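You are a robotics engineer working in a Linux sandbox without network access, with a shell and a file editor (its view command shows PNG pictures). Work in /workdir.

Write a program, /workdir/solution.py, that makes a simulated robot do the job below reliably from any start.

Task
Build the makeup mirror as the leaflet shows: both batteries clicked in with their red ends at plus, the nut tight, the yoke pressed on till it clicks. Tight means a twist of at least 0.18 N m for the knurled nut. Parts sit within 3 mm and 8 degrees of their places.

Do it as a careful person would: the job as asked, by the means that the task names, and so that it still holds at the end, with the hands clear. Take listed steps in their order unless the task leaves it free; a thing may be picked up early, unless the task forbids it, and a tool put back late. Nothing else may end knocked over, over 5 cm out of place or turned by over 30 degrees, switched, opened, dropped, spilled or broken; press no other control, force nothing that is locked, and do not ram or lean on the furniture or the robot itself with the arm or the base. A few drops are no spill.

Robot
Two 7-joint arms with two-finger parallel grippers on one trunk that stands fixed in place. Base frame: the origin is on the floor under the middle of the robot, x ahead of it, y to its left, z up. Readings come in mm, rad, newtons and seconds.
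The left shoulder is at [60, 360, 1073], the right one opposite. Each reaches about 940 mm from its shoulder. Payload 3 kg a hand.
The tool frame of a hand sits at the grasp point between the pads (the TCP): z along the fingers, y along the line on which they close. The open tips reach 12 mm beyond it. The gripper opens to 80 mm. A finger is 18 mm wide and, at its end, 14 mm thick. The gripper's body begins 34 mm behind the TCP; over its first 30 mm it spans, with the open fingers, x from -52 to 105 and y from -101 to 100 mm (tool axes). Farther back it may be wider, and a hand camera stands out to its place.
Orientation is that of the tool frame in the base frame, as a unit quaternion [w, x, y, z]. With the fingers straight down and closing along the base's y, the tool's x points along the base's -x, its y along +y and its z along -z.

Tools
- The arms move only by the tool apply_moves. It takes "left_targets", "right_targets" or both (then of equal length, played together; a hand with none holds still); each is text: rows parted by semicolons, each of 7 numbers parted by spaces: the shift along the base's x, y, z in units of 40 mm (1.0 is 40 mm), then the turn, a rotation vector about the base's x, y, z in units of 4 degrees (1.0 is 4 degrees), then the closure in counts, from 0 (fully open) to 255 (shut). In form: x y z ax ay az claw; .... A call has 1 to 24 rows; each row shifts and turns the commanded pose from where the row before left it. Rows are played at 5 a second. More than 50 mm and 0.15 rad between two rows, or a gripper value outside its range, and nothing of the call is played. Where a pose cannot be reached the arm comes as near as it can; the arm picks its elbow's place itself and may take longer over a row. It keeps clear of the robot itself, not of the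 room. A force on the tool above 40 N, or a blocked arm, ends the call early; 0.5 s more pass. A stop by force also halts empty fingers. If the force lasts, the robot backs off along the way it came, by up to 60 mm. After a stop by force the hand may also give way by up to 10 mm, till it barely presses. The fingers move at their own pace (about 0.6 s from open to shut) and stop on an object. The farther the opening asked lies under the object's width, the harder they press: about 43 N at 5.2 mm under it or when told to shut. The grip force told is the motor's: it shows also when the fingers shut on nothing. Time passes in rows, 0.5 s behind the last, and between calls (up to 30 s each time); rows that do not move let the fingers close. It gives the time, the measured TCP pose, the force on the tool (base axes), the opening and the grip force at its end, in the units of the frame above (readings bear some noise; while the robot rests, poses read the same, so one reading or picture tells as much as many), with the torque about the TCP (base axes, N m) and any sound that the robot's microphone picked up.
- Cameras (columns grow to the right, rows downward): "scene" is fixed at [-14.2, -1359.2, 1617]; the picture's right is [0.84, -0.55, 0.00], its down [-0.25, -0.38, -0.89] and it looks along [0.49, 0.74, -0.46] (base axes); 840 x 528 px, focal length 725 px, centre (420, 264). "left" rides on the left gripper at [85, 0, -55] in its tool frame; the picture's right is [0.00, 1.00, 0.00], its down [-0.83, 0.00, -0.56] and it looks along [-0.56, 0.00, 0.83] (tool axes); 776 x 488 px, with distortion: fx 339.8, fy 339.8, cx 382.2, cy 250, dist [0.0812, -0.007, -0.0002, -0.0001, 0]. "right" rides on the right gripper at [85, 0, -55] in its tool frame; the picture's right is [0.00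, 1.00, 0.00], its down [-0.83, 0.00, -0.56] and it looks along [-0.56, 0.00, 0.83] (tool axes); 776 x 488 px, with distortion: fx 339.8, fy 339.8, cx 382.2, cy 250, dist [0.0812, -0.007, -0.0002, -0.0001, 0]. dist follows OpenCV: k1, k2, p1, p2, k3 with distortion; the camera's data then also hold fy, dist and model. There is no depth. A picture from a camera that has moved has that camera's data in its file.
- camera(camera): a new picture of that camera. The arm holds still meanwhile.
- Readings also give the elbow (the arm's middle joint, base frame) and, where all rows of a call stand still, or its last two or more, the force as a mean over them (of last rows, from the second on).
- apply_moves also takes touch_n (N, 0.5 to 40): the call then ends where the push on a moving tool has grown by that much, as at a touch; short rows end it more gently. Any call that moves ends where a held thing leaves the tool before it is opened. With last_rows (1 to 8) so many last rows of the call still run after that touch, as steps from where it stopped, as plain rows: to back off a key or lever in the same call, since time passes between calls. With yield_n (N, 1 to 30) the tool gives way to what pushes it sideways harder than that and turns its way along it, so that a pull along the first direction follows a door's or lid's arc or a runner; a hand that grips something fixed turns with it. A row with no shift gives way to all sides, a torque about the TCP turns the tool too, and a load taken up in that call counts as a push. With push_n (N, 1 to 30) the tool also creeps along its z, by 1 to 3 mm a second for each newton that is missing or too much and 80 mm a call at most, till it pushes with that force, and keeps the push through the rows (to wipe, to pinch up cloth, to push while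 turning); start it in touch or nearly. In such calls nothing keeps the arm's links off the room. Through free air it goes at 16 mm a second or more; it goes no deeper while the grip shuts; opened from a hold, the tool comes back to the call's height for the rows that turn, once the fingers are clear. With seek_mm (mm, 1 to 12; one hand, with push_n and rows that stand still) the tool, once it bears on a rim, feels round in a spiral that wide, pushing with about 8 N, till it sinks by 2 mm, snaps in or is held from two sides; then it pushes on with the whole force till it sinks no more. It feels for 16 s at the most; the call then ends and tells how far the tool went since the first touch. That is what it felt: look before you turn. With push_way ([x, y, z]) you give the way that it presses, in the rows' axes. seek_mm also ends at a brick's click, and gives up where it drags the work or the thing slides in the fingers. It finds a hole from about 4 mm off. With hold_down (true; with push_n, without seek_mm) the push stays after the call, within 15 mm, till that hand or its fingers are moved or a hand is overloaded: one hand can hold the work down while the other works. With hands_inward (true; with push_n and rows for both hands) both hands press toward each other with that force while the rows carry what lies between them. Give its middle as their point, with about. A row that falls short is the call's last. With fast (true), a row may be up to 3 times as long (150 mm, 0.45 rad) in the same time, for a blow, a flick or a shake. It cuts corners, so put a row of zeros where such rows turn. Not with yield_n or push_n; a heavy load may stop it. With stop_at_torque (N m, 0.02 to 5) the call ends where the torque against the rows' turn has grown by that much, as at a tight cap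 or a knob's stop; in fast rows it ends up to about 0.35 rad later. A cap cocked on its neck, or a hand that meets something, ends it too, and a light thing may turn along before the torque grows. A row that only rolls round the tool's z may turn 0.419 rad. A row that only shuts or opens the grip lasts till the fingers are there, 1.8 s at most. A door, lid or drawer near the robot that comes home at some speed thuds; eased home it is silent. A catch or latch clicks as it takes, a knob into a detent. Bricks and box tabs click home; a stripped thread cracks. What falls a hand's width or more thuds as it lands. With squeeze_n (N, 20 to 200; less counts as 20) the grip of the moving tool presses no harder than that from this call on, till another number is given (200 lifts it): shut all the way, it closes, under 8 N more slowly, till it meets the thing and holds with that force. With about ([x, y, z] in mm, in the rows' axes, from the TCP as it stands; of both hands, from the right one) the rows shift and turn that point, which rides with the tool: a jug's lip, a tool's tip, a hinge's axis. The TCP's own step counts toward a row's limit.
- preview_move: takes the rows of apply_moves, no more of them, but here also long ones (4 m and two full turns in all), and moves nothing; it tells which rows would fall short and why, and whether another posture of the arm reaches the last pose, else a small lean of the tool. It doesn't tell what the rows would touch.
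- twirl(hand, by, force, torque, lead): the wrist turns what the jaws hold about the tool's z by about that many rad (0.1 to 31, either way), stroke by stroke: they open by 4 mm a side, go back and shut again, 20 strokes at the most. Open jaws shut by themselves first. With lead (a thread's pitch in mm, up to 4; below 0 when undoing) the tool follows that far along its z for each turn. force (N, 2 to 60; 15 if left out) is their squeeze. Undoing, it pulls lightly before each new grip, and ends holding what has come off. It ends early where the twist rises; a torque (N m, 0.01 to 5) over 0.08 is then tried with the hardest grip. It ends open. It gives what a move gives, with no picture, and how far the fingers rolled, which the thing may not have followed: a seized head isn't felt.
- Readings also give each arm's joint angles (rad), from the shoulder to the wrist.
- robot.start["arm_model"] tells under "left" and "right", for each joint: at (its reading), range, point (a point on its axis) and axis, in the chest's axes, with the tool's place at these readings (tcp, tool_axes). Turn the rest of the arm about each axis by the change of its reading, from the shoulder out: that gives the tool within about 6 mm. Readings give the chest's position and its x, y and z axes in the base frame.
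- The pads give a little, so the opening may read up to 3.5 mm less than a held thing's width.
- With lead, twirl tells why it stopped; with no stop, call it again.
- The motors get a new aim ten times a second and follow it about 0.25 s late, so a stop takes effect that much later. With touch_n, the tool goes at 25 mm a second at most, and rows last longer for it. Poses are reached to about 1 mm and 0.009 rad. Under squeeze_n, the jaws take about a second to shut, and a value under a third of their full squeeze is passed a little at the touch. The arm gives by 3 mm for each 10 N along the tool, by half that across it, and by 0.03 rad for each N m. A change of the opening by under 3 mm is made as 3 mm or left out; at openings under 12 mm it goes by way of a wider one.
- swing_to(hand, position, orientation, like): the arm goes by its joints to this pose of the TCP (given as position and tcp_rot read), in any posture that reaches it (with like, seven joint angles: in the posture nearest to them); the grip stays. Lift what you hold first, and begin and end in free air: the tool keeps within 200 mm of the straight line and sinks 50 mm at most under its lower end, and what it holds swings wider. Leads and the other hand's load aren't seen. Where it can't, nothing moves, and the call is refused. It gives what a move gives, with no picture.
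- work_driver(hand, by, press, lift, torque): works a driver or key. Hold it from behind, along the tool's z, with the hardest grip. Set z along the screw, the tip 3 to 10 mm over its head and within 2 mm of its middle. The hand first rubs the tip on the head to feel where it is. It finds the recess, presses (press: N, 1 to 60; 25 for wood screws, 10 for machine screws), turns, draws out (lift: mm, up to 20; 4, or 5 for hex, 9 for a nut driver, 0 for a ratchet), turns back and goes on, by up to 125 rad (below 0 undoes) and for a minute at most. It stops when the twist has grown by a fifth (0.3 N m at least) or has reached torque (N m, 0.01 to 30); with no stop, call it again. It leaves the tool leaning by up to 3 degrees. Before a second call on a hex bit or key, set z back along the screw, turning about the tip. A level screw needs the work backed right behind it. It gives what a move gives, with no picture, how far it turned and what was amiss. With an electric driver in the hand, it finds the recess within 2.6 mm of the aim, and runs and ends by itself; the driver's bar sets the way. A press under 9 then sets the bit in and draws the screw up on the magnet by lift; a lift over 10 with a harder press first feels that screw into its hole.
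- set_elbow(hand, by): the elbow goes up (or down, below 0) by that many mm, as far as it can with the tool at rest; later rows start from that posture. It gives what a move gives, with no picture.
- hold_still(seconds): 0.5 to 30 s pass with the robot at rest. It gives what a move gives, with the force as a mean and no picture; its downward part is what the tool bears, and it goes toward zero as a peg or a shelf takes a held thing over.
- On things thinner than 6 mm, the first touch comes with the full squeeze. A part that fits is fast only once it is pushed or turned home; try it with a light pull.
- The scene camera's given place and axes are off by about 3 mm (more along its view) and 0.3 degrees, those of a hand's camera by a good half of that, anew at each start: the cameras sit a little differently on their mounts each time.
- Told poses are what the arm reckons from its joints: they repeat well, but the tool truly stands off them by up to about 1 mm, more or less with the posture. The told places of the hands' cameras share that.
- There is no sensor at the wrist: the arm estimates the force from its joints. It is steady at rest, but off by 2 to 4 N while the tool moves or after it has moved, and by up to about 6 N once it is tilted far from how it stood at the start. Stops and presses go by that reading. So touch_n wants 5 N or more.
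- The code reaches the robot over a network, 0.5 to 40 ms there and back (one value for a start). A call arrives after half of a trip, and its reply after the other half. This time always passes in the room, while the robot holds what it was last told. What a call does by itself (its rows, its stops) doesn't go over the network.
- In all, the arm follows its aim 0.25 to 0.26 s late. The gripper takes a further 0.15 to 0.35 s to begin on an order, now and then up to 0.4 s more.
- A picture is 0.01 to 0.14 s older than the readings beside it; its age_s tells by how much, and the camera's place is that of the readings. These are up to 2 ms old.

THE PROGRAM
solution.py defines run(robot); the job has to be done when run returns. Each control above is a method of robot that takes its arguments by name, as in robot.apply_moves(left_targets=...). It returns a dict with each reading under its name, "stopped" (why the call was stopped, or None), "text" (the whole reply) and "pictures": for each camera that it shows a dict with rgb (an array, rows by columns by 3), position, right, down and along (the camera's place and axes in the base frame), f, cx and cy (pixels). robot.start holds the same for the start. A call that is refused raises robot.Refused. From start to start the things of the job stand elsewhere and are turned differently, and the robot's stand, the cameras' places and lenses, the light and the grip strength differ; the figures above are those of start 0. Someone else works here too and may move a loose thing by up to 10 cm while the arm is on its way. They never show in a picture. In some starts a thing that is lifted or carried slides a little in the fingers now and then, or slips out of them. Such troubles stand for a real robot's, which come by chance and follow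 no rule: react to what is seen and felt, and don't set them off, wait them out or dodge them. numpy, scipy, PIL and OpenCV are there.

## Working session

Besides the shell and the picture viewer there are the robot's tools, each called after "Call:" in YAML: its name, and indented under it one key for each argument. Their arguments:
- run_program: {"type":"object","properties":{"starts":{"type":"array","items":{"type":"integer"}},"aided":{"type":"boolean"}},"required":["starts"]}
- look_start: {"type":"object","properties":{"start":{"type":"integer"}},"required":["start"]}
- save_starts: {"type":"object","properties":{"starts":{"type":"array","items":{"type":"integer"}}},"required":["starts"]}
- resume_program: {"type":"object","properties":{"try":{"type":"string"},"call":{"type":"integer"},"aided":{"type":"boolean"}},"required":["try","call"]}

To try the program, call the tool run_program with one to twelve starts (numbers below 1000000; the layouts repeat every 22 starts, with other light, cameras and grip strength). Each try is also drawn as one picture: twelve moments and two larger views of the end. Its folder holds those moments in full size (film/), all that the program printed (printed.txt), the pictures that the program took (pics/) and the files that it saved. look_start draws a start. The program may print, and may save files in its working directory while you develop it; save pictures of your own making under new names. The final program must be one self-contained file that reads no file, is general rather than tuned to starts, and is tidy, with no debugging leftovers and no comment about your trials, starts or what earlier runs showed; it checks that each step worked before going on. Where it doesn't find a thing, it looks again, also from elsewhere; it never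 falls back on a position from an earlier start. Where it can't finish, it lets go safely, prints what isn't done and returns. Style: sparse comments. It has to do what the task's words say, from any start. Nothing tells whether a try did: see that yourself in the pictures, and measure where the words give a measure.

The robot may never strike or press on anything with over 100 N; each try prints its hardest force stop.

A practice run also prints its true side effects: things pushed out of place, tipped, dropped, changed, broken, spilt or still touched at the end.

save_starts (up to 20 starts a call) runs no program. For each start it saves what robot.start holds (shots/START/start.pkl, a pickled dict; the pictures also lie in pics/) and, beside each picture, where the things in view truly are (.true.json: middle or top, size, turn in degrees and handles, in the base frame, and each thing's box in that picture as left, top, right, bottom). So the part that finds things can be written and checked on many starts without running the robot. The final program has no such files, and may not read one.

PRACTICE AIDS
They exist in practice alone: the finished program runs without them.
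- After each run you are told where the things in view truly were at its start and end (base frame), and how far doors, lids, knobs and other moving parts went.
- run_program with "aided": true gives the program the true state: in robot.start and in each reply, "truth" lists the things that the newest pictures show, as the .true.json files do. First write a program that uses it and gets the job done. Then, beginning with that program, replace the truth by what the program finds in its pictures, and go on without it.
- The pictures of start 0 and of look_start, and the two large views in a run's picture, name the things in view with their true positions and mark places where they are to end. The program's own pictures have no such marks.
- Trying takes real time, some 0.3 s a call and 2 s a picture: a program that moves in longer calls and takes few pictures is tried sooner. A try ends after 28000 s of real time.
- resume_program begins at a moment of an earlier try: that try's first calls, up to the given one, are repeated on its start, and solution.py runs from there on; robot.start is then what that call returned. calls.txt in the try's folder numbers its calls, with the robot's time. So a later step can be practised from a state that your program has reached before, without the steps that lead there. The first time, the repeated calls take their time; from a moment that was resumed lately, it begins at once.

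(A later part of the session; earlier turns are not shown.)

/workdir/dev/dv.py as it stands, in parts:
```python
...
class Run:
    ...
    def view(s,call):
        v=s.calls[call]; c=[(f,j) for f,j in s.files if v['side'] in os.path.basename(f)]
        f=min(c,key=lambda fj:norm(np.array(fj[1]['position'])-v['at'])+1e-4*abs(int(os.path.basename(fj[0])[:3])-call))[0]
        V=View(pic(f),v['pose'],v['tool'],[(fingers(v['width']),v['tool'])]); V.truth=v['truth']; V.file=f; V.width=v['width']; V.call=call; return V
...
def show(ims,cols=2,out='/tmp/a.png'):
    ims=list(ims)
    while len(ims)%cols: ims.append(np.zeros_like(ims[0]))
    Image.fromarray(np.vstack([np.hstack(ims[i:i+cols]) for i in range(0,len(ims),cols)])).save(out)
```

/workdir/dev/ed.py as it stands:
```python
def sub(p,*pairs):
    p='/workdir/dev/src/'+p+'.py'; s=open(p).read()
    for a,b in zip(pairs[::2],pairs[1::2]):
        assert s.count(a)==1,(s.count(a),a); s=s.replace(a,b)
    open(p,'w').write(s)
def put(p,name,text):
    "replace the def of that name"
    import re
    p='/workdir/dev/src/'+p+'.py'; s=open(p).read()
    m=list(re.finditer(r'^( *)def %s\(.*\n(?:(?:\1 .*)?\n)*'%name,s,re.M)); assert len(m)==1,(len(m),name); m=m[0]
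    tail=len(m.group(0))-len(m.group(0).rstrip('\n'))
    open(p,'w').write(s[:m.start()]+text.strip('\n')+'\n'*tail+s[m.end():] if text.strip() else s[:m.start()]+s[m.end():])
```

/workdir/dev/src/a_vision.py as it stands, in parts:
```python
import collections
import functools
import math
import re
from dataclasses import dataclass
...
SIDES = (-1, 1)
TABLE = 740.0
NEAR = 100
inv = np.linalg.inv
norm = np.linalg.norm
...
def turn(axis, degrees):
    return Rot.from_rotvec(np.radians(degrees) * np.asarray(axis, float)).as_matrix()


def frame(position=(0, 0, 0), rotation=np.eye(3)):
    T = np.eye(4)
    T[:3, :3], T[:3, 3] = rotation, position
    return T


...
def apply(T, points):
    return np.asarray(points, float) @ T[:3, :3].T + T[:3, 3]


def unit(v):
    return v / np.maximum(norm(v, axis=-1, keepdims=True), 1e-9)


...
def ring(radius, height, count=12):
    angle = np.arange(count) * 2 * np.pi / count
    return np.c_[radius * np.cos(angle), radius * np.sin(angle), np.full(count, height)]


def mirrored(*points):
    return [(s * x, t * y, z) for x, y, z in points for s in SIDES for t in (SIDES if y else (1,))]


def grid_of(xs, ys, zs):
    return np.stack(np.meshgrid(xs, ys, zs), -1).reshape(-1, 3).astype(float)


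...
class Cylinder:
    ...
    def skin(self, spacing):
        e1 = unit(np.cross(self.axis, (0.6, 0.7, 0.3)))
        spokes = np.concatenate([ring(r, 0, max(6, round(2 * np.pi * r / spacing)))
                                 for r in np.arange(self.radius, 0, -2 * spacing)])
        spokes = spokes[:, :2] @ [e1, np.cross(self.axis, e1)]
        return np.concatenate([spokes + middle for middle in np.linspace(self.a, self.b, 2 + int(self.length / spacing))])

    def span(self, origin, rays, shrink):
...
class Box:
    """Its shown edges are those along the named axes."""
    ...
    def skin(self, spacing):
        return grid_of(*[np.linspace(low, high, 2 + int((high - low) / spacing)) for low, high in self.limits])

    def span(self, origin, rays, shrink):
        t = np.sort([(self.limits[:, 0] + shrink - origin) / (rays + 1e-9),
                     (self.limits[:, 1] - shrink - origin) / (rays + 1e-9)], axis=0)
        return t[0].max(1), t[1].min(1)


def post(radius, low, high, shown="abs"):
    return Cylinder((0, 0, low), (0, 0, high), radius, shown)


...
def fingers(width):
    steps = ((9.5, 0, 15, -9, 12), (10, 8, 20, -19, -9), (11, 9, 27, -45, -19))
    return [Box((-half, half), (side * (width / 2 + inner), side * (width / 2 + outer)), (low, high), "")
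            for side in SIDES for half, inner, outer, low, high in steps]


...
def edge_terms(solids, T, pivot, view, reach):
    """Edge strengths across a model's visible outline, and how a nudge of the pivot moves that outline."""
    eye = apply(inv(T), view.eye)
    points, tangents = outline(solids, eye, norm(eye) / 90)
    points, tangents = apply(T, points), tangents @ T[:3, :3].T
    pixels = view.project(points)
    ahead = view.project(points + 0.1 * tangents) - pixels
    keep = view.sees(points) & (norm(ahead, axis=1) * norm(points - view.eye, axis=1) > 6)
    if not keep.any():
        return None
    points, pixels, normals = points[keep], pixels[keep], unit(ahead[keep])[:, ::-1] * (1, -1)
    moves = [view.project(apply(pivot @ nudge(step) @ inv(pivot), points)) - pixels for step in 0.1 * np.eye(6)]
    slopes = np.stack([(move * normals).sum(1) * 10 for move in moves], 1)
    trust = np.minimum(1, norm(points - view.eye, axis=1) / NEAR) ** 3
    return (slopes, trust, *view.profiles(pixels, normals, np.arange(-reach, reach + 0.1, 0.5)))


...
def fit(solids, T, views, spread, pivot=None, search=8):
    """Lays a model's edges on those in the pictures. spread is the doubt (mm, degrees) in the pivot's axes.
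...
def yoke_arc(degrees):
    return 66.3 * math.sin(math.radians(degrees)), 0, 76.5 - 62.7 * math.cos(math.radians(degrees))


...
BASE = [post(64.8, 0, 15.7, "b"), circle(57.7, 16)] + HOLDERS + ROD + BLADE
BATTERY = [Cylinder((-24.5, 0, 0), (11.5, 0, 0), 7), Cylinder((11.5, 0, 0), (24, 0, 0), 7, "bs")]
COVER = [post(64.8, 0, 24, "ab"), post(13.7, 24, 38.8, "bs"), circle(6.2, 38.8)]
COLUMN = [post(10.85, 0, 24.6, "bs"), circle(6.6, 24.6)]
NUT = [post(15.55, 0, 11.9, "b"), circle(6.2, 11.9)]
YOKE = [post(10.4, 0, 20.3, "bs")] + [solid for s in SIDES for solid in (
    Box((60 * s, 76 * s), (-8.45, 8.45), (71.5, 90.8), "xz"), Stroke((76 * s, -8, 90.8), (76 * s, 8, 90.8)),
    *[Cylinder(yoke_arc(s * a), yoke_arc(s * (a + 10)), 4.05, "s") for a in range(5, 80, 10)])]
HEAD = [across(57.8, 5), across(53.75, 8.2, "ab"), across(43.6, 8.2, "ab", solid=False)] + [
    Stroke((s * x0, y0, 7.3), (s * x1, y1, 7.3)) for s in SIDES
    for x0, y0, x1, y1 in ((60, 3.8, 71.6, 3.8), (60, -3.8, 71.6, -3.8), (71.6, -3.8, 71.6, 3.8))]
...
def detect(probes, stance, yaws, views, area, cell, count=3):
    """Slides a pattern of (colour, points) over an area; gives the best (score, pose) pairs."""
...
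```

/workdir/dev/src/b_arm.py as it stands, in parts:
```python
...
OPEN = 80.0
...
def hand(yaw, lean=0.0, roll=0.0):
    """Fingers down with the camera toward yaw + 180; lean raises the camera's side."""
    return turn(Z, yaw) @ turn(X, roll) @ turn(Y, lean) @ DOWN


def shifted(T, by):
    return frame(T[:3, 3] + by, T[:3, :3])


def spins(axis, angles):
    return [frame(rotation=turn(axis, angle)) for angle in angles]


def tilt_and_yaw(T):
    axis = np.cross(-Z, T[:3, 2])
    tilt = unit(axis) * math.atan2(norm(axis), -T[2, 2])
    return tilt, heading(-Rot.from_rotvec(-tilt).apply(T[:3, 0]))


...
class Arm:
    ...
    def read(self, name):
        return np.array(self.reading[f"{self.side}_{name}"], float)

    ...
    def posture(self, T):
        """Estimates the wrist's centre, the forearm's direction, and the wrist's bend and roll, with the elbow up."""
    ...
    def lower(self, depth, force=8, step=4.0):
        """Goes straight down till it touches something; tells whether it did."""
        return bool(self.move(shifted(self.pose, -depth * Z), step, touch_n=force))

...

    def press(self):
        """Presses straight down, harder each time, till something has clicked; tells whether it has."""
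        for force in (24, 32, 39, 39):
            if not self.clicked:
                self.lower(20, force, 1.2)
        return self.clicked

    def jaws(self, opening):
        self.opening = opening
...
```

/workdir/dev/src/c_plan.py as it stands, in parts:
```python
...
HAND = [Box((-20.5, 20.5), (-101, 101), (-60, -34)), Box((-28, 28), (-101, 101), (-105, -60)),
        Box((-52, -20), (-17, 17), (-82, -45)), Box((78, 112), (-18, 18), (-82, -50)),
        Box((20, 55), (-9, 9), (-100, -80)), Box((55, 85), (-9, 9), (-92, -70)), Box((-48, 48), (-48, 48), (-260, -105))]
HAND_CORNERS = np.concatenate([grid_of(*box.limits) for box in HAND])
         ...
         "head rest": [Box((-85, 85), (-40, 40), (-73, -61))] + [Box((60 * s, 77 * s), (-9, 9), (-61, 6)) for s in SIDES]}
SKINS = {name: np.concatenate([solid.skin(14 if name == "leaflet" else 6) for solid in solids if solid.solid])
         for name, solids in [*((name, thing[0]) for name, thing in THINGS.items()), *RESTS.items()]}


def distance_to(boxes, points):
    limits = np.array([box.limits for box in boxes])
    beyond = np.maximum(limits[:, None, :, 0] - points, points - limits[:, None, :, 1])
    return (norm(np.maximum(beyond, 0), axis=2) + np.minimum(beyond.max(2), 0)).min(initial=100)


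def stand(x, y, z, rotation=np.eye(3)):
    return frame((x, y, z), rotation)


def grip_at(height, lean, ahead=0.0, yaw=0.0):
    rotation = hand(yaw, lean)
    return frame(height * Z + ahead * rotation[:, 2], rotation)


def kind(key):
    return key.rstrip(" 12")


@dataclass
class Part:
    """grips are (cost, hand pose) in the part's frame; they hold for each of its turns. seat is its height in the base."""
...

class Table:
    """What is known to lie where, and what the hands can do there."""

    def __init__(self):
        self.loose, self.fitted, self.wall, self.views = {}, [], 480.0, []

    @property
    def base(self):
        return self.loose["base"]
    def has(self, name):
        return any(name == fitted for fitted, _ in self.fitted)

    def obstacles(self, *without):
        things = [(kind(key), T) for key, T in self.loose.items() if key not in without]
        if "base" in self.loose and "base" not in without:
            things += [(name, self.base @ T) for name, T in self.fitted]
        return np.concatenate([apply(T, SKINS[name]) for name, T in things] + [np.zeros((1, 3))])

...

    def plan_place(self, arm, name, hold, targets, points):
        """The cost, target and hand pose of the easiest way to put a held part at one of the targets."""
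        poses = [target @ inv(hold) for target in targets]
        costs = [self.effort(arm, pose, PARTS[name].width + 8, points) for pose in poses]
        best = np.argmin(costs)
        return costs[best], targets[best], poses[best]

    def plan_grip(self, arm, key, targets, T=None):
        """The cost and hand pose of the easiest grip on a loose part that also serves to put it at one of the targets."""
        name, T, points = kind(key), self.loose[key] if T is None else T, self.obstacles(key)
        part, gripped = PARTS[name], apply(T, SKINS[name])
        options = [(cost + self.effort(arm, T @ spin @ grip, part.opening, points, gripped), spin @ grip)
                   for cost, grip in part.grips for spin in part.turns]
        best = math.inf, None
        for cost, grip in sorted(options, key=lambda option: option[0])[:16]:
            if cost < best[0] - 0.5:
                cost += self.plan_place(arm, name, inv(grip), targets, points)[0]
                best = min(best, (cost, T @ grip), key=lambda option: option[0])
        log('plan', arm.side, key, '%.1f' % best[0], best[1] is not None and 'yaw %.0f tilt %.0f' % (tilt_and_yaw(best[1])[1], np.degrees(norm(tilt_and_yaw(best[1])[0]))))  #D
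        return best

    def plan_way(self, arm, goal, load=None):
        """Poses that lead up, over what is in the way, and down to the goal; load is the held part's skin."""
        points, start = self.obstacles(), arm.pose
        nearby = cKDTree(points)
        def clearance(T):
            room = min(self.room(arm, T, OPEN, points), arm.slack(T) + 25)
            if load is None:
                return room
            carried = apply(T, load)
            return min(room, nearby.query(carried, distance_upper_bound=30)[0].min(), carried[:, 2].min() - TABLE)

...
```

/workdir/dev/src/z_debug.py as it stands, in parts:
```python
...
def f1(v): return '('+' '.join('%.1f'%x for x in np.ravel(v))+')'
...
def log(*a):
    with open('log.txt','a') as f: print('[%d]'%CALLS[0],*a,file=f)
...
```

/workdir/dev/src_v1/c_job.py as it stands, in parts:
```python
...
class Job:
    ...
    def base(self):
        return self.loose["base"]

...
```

View /tmp/a.png

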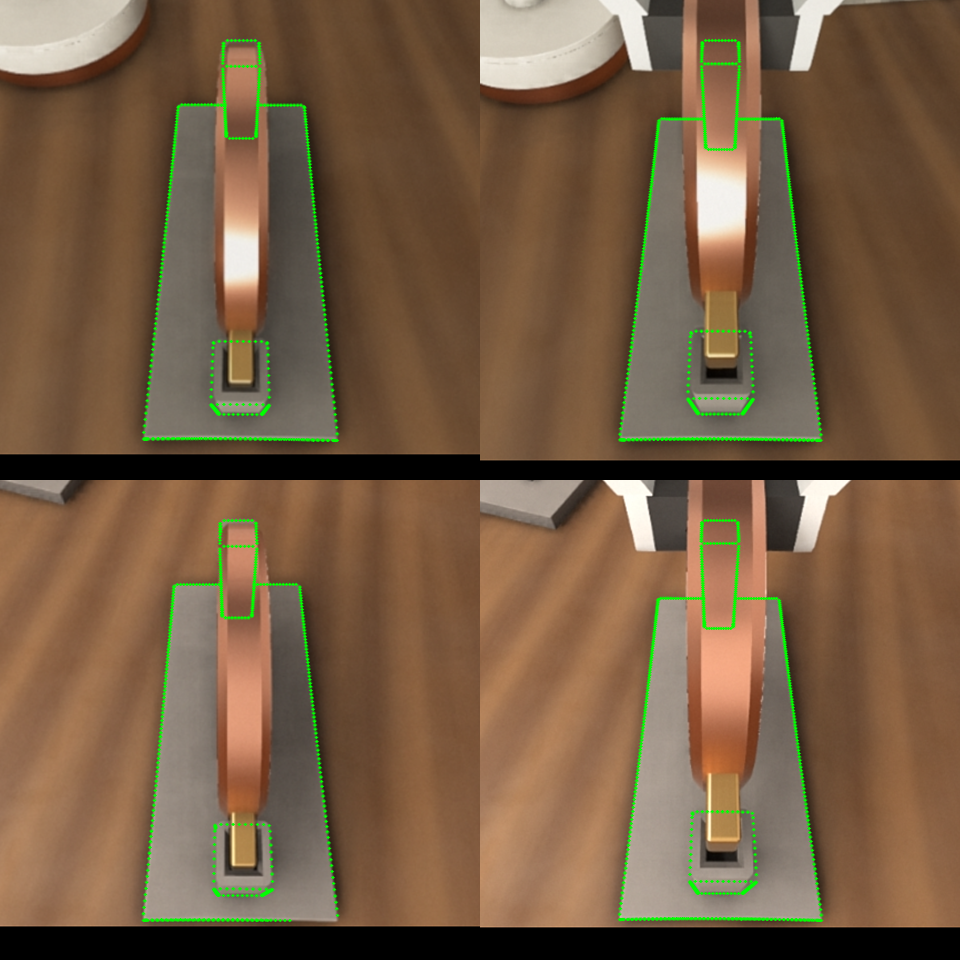

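```bash
cd /workdir; dev/lg 025_start4 '^.206.' 200 | head -8 | sed -E 's/ Tz [-0-9.]+//; s/e \([^)]*\) [0-9.]+ //'; grep -h "touch_n=3" runs/025_*/log.txt | grep -c snap;  grep -h "touch_n=2\|touch_n=3" runs/025_*/log.txt | sed -E 's/.*F \(([^)]*)\).*(w[0-9.]+) (touch_n=..).*(snap|force on the tool [a-z]+).*/\2 \3 \4/' | sed -E 's/\.[0-9]//' | sort | uniq -c
```

```text
[206]   mv r t395 5 (764.9 -265.7 852.7) y-27 F (-7.4 -3.9 3.9) w20.3 touch_n=8 ['stopped in row 4: touch
[206] left to go 2.4
[207]   mv r t398 19 (765.4 -265.8 852.5) y-27 F (-6.4 -2.7 2.6) w20.3 touch_n=24 ['stopped in row 13: touch
[208]   mv r t402 19 (765.2 -265.9 851.9) y-27 F (-7.3 -1.6 3.1) w20.7 touch_n=32 ['stopped in row 16: the force on the tool passed its limit at 41 N (the readings are f
[209]   mv r t406 19 (765.4 -265.9 851.9) y-27 F (-6.2 -1.8 3.4) w20.3 touch_n=39 ['stopped in row 18: the force on the tool passed its limit at 41 N (the readings are fro
[210]   mv r t410 19 (765.6 -266.1 850.8) y-27 F (-7.9 -1.9 3.6) w20.7 touch_n=39 ['heard: snap', 'stopped in row 18: the force on the tool passed its limit at 42 N (the
[210] click True height 0.5
[211]   mv r t412 2 (765.6 -266.1 850.7) y-27 F (-0.9 -2.1 -0.5) w38.2  
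5
     14 w0 touch_n=24 force on the tool changed
      1 w0 touch_n=24 snap
      1 w0 touch_n=32 force on the tool passed
      7 w20 touch_n=24 force on the tool changed
      3 w20 touch_n=32 force on the tool changed
      1 w20 touch_n=32 force on the tool passed
      3 w20 touch_n=39 force on the tool passed
      1 w9 touch_n=24 force on the tool passed
```

```bash
cd /workdir; cp -r dev/src dev/src_v2; cat > dev/src/a2_parts.py <<'E'


# ---------------------------------------------------------------- finding the parts

def on_table(height, rotation=np.eye(3)):
    return frame((0, 0, TABLE + height), rotation)


def upright_ring(radius, y, angles):
    return [(radius * math.sin(a), y, radius * math.cos(a)) for a in np.radians(angles)]


@dataclass
class Stance:
    """A way for a thing to lie: the (colour, points) that show it, its pose at the origin, and the yaws to try."""
    colours: list
    pose: np.ndarray
    yaws: range = range(1)


SHEET = frame((0, 0, 0), turn(X, -30))
LEAFLET = [Box((-211, 211), (0, 2), (0, 305))]
SOLIDS = {"leaflet": LEAFLET, "base": BASE, "head": HEAD, "yoke": YOKE, "cover": COVER, "battery": BATTERY, "nut": NUT,
          "column": COLUMN, "battery rest": [Box((-45, 45), (-40, 40), (-15, -7))],
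          "yoke rest": [Box((-40, 40), (-40, 40), (-12, 0)), post(4, 0, 15)],
          "head rest": [Box((-85, 85), (-40, 40), (-73, -61))] + [Box((60 * s, 77 * s), (-9, 9), (-61, 5.5)) for s in SIDES]}
BATTERY_COLOURS = [("blue", grid_of(range(-20, 8, 6), 0, 0)), ("red", grid_of((15, 19, 22), 0, 0)),
                   ("no blue", grid_of((-18, -6, 6), (-12, 12), 0))]
YOKE_COLOURS = [("copper", [yoke_arc(a) for a in range(-75, 76, 10)]), ("copper", ring(6, 18, 6)),
                ("copper", mirrored((74.5, 0, 90), (68, 7, 90), (62, 7, 90)))]
COVER_COLOURS = [("white", np.r_[ring(60, 24, 16), ring(35, 24, 8)]), ("no white", ring(80, 14, 16)),
                 ("no copper", ring(66, 20, 16)), ("white", ring(30, 24, 16))]
NUT_COLOURS = [("brass", ring(11, 12)), ("no brass", ring(22, 10))]
COLUMN_COLOURS = [("copper", np.r_[ring(8.8, 24, 8), ring(4, 6, 4)]), ("dark", ring(2, 24, 4)), ("no copper", ring(19, 20))]
LAID_OUT = {
    "leaflet": Stance([("white", grid_of(range(-200, 201, 50), 0, (8, 40))), ("white", grid_of((-204, 204), 0, (8, 40))),
                       ("wood", grid_of(range(-200, 201, 25), -9, -5)), ("no white", grid_of((-220, 220), -2, (-3, 3)))],
                      on_table(0) @ SHEET, range(-135, -44, 2)),
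    "base": Stance([("copper", ring(61.5, 16, 16)), ("white", ring(53, 16, 16)), ("no white", ring(70, 16))], on_table(0)),
    "head": Stance([("copper", upright_ring(58, 0, range(-70, 71, 14))), ("white", upright_ring(49, 8, range(0, 360, 20))),
                    ("no white", upright_ring(38, 8, range(0, 360, 30))), ("no wood", mirrored((66, 0, 7)))],
                   on_table(73), range(0, 360, 5)),
    "yoke": Stance(YOKE_COLOURS + [("no copper", mirrored((18, 14, 16), (35, 14, 24), (48, 14, 34)))], on_table(12), range(0, 180, 3)),
    "cover": Stance(COVER_COLOURS, on_table(0)),
    "battery": Stance(BATTERY_COLOURS, on_table(15), range(0, 360, 10)),
    "nut": Stance(NUT_COLOURS + [("no white", ring(26, 10))], on_table(0)),
    "column": Stance(COLUMN_COLOURS + [("no white", ring(26, 12))], on_table(0)),
}
ON_ITS_SIDE = turn(Y, 90)
FALLEN = {
    "base": [LAID_OUT["base"]],
    "head": [LAID_OUT["head"],
             Stance([("copper", upright_ring(56, 5, range(0, 360, 20))), ("white", upright_ring(49, 8, range(0, 360, 20))),
                     ("no white", upright_ring(38, 8, range(0, 360, 30))), ("brass", mirrored((64, 0, 3), (68, 0, -3)))],
                    on_table(8.2, turn(X, 90)), range(0, 180, 4))],
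    "yoke": [Stance(LAID_OUT["yoke"].colours, on_table(0), range(0, 180, 3)),
             Stance(YOKE_COLOURS + [("no copper", mirrored((18, 0, 32), (35, 0, 42), (25, 0, 2), (48, 0, 14), (45, 0, 75)))],
                    on_table(10.4, turn(X, 91)), range(0, 360, 3))],
    "cover": [Stance(COVER_COLOURS, on_table(0))],
    "battery": [Stance(BATTERY_COLOURS, on_table(7), range(0, 360, 10))],
    "nut": [Stance(NUT_COLOURS, on_table(0)),
            Stance([("brass", grid_of(0, (-11, -5, 5, 11), (3, 9))), ("no brass", grid_of(0, (-9, 0, 9), (-14, 26)))],
                   on_table(15.5, ON_ITS_SIDE), range(0, 180, 10))],
    "column": [Stance(COLUMN_COLOURS, on_table(0)),
               Stance([("copper", grid_of(-6, (-6, 0, 6), (3, 12, 21))), ("no copper", grid_of(0, (-17, 17), (3, 12, 21))),
                       ("no copper", grid_of(0, (-7, 0, 7), (-12, 37)))], on_table(10.8, ON_ITS_SIDE), range(0, 180, 10))],
}
ON_TABLE = np.array([4, 4, 0.8, 0.2, 0.2, 4])
ANYHOW = np.array([5, 5, 6, 8, 8, 8])
ROUND = ("cover", "column", "nut")
WHOLE_TABLE = (400, 1130), (-720, 480)


def upright_pivot(T):
    return frame(T[:3, 3])


def levelled(name, T):
    """The same pose, rolled so that the y axis of a lying cylinder is level."""
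    if name != "battery" and (name not in ROUND or T[2, 2] > 0.99):
        return T
    axis = T[:3, 0 if name == "battery" else 2]
    side = unit(np.cross(Z, axis))
    columns = [axis, side, np.cross(axis, side)] if name == "battery" else [np.cross(side, axis), side, axis]
    return frame(T[:3, 3], np.column_stack(columns))


def sightings(name, stances, views, area=WHOLE_TABLE, lifts=(0,)):
    """The poses in which a thing seems to lie in an area, the likeliest first."""
    found = []
    for stance, lift in itertools.product(stances, lifts):
        for score, T in detect(stance.colours, shifted(stance.pose, lift * Z), stance.yaws, views, area, 3):
            if score > 0.6:
                near = sorted(views, key=lambda view: norm(view.eye - T[:3, 3]))[:4]
                T, share = fit(SOLIDS[name], T, near, ON_TABLE, upright_pivot(T))
                found.append((score ** 2 * share, T))
    found.sort(key=lambda pair: -pair[0])
    log('sightings', name, ' '.join('%.2f %s z%.1f' % (m, f1(T[:3, 3]), T[2, 2]) for m, T in found[:5]))  #D
    poses = [T for merit, T in found if merit > 0.2]
    return [T for i, T in enumerate(poses) if all(norm((T - better)[:2, 3]) > 13 for better in poses[:i])]
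E
cat > /tmp/e.py <<'E'
import sys; sys.path.insert(0,'/workdir/dev')
from ed import *
sub('a_vision','import functools\n','import functools\nimport itertools\n','NEAR = 100\n','','norm(points - view.eye, axis=1) / NEAR','norm(points - view.eye, axis=1) / 100')
put('b_arm','press','''
    def press(self):
        """Presses straight down, harder each time, till something has clicked; tells whether it has."""
        for force, step in ((24, 1.2), (32, 1.2), (39, 1.2), (39, 2.5), (39, 4)):
            if not self.clicked:
                self.lower(22, force, step)
        return self.clicked
''')
s=open('/workdir/dev/src/c_plan.py').read()
a=s.index('RESTS = '); b=s.index('def distance_to')
s=s[:a]+'''SKINS = {name: np.concatenate([solid.skin(14 if name == "leaflet" else 6) for solid in solids if solid.solid])
         for name, solids in SOLIDS.items()}


'''+s[b:]
a=s.index('@dataclass\nclass Part'); b=s.index('class Table')
s=s[:a]+'''def middle_of(name, T):
    return apply(T, SKINS[name].mean(0))


@dataclass
class Part:
    """grips are (cost, hand pose) in the part's frame, and hold for each of its turns; widths are the least and the most
    that they span. seat is the part's height in the base, doubt how far it may settle in the fingers."""
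    widths: tuple
    opening: float
    seat: float
    grips: list
    turns: list
    doubt: tuple = (1.5, 0.5, 2.5, 1.5, 4, 1.5)


ANY_YAW = spins(Z, range(0, 360, 15))
HALF_TURN = spins(Z, (0, 180))
FLIPS = {"column": stand(0, 0, 24.6, turn(X, 180)), "nut": stand(0, 0, 11.9, turn(X, 180))}
POCKET_GRIPS = [(8, shifted(grip_at(81, lean, -11, 90), 68 * s * X)) for s in SIDES for lean in (-45, -55)]
POST_GRIPS = [stand(68.5 * s, 13 * t, -43, hand(90 * t, lean)) for s in SIDES for t in SIDES for lean in (35, 45, 52)]
PARTS = {
    "base": Part((11.8,), 40, 0, [(lean / 10, grip_at(84, lean)) for lean in (0, 15, 30, 45)], ANY_YAW),
    "battery": Part((49.5,), 66, 27, [(abs(lean) / 10 + 5 * (ahead < -8), grip_at(0, lean, ahead, 90))
                                      for lean in range(-20, 41, 10) for ahead in (-8, -12)], HALF_TURN, (0.8, 0.5, 1.5, 2, 0.1, 2)),
    "cover": Part((26.6,), 56, 16, [(abs(lean - 42) / 3, shifted(grip_at(43.5, lean), 1.3 * X)) for lean in (42, 47)], ANY_YAW),
    "column": Part((21.1,), 50, 55, [(lean / 10, grip_at(24 + lean / 15, lean)) for lean in (0, 15, 30)]
                   + [(8, grip_at(16, lean, -8)) for lean in (-45, -55)], ANY_YAW + [FLIPS["column"] @ spin for spin in ANY_YAW]),
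    "nut": Part((31.0,), 60, 80, [(lean / 10, grip_at(14 + lean / 15, lean)) for lean in (0, 15, 30)]
                + [(8, grip_at(7, lean, -10)) for lean in (-45, -55)], ANY_YAW + [FLIPS["nut"] @ spin for spin in ANY_YAW]),
    "yoke": Part((16.4, 20.9), 44, 94, [(0, grip_at(17, 0, yaw=yaw)) for yaw in (-19, 19)], HALF_TURN, (1.5, 0.5, 2.5, 2, 4, 3)),
    "head": Part((16.0,), 50, 179, [(abs(lean) / 10 + abs(around) / 15, frame(turn(Y, around) @ (47 * Z), hand(0, lean)))
                                    for lean in range(-50, 51, 10) for around in (0, 20, 40, -20, -40) if lean * around >= 0], HALF_TURN),
}


def right_way_up(name, hold):
    """A tube's ends are alike: its top is the one toward the hand."""
    return hold @ FLIPS[name] if name in FLIPS and hold[2, 2] > 0 else hold


'''+s[b:]
open('/workdir/dev/src/c_plan.py','w').write(s)
put('c_plan','room','''
    def room(self, arm, T, jaws, points, gripped=np.zeros((0, 3))):
        """The least gap between the arm and the points, the table or the wall; only the fingers may touch gripped."""
        local = apply(inv(T), points[norm(points - apply(T, (0, 0, -80)), axis=1) < 220])
        wrist, forearm, _, _ = arm.posture(T)
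        along = np.clip((wrist - points) @ forearm, 0, 250)
        corners = apply(T, HAND_CORNERS)
        tips = apply(T, mirrored((9, max(jaws) / 2 + 14, 12)))
        return min(distance_to(HAND + [box for width in jaws for box in fingers(width)], local),
                   distance_to(HAND, apply(inv(T), gripped)),
                   norm(points - wrist + along[:, None] * forearm, axis=1).min() - 70,
                   corners[:, 2].min() - TABLE, wrist[2] - TABLE - 70, 4 * (tips[:, 2].min() - TABLE),
                   self.wall - corners[:, 1].max(), self.wall - wrist[1] - 130)
''')
put('c_plan','effort','''
    def effort(self, arm, T, jaws, points, gripped=np.zeros((0, 3)), grace=0):
        """The cost of coming down to a pose; infinite where it is out of reach or in the way of something."""
        slack = min(arm.slack(T), arm.slack(shifted(T, 70 * Z)))
        room = math.inf if slack >= -2 * grace else -math.inf
        for up in (0, 12, 30, 55):
            if room >= -grace:
                room = min(room, self.room(arm, shifted(T, up * Z), jaws, points, gripped))
        if room < -grace:
            return math.inf
        return 4 * math.exp(-slack / 15) + 8 * math.exp(-room / 4) + abs(arm.posture(T).roll - arm.posture(arm.pose).roll) / 400
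''')
put('c_plan','plan_place','''
    def plan_place(self, arm, name, hold, targets, points, grace=0):
        """The cost, target and hand pose of the easiest way to put a held part at one of the targets."""
        poses = [target @ inv(hold) for target in targets]
        costs = [self.effort(arm, pose, [PARTS[name].widths[-1] + 8], points, grace=grace) for pose in poses]
        best = np.argmin(costs)
        return costs[best], targets[best], poses[best]
''')
put('c_plan','plan_grip','''
    def plan_grip(self, arm, key, targets, T=None):
        """The cost and hand pose of the easiest grip on a loose part that also serves to put it at one of the targets."""
        name, T, points = kind(key), self.loose[key] if T is None else T, self.obstacles(key)
        part, gripped = PARTS[name], apply(T, SKINS[name])
        jaws = part.opening, part.widths[-1] + 4
        options = [(cost + self.effort(arm, T @ spin @ grip, jaws, points, gripped), spin @ grip)
                   for cost, grip in (POCKET_GRIPS if name == "yoke" and T[2, 2] < 0.8 else part.grips) for spin in part.turns
                   if (T @ spin @ grip)[2, 2] < -0.5 and abs((T @ spin @ grip)[2, 1]) < abs(T[2, 2] ** 2 - T[2, 2] ** 4) + 0.1 + 0.4 * (name not in FLIPS)]
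        best = math.inf, None
        for cost, grip in sorted(options, key=lambda option: option[0])[:16]:
            if cost < best[0] - 0.5:
                cost += self.plan_place(arm, name, right_way_up(name, inv(grip)), targets, points)[0]
                best = min(best, (cost, T @ grip), key=lambda option: option[0])
        log('plan', arm.side, key, '%.1f' % best[0], best[1] is not None and 'yaw %.0f tilt %.0f' % (tilt_and_yaw(best[1])[1], np.degrees(norm(tilt_and_yaw(best[1])[0]))))  #D
        return best
''')
sub('c_plan','''        options = [(cost + self.effort(arm, T @ spin @ grip, jaws, points, gripped), spin @ grip)
                   for cost, grip in (POCKET_GRIPS if name == "yoke" and T[2, 2] < 0.8 else part.grips) for spin in part.turns
                   if (T @ spin @ grip)[2, 2] < -0.5 and abs((T @ spin @ grip)[2, 1]) < abs(T[2, 2] ** 2 - T[2, 2] ** 4) + 0.1 + 0.4 * (name not in FLIPS)]
''','''        grips = POCKET_GRIPS if name == "yoke" and T[2, 2] < 0.8 else part.grips
        options = [(cost + 20 * abs((T @ spin @ grip)[2, 1]) + self.effort(arm, T @ spin @ grip, jaws, points, gripped), spin @ grip)
                   for cost, grip in grips for spin in part.turns if (T @ spin @ grip)[2, 2] < -0.5]
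''','self.room(arm, T, OPEN, points)','self.room(arm, T, [OPEN], points)')
E
python3 /tmp/e.py
```

```text
(no output)
```

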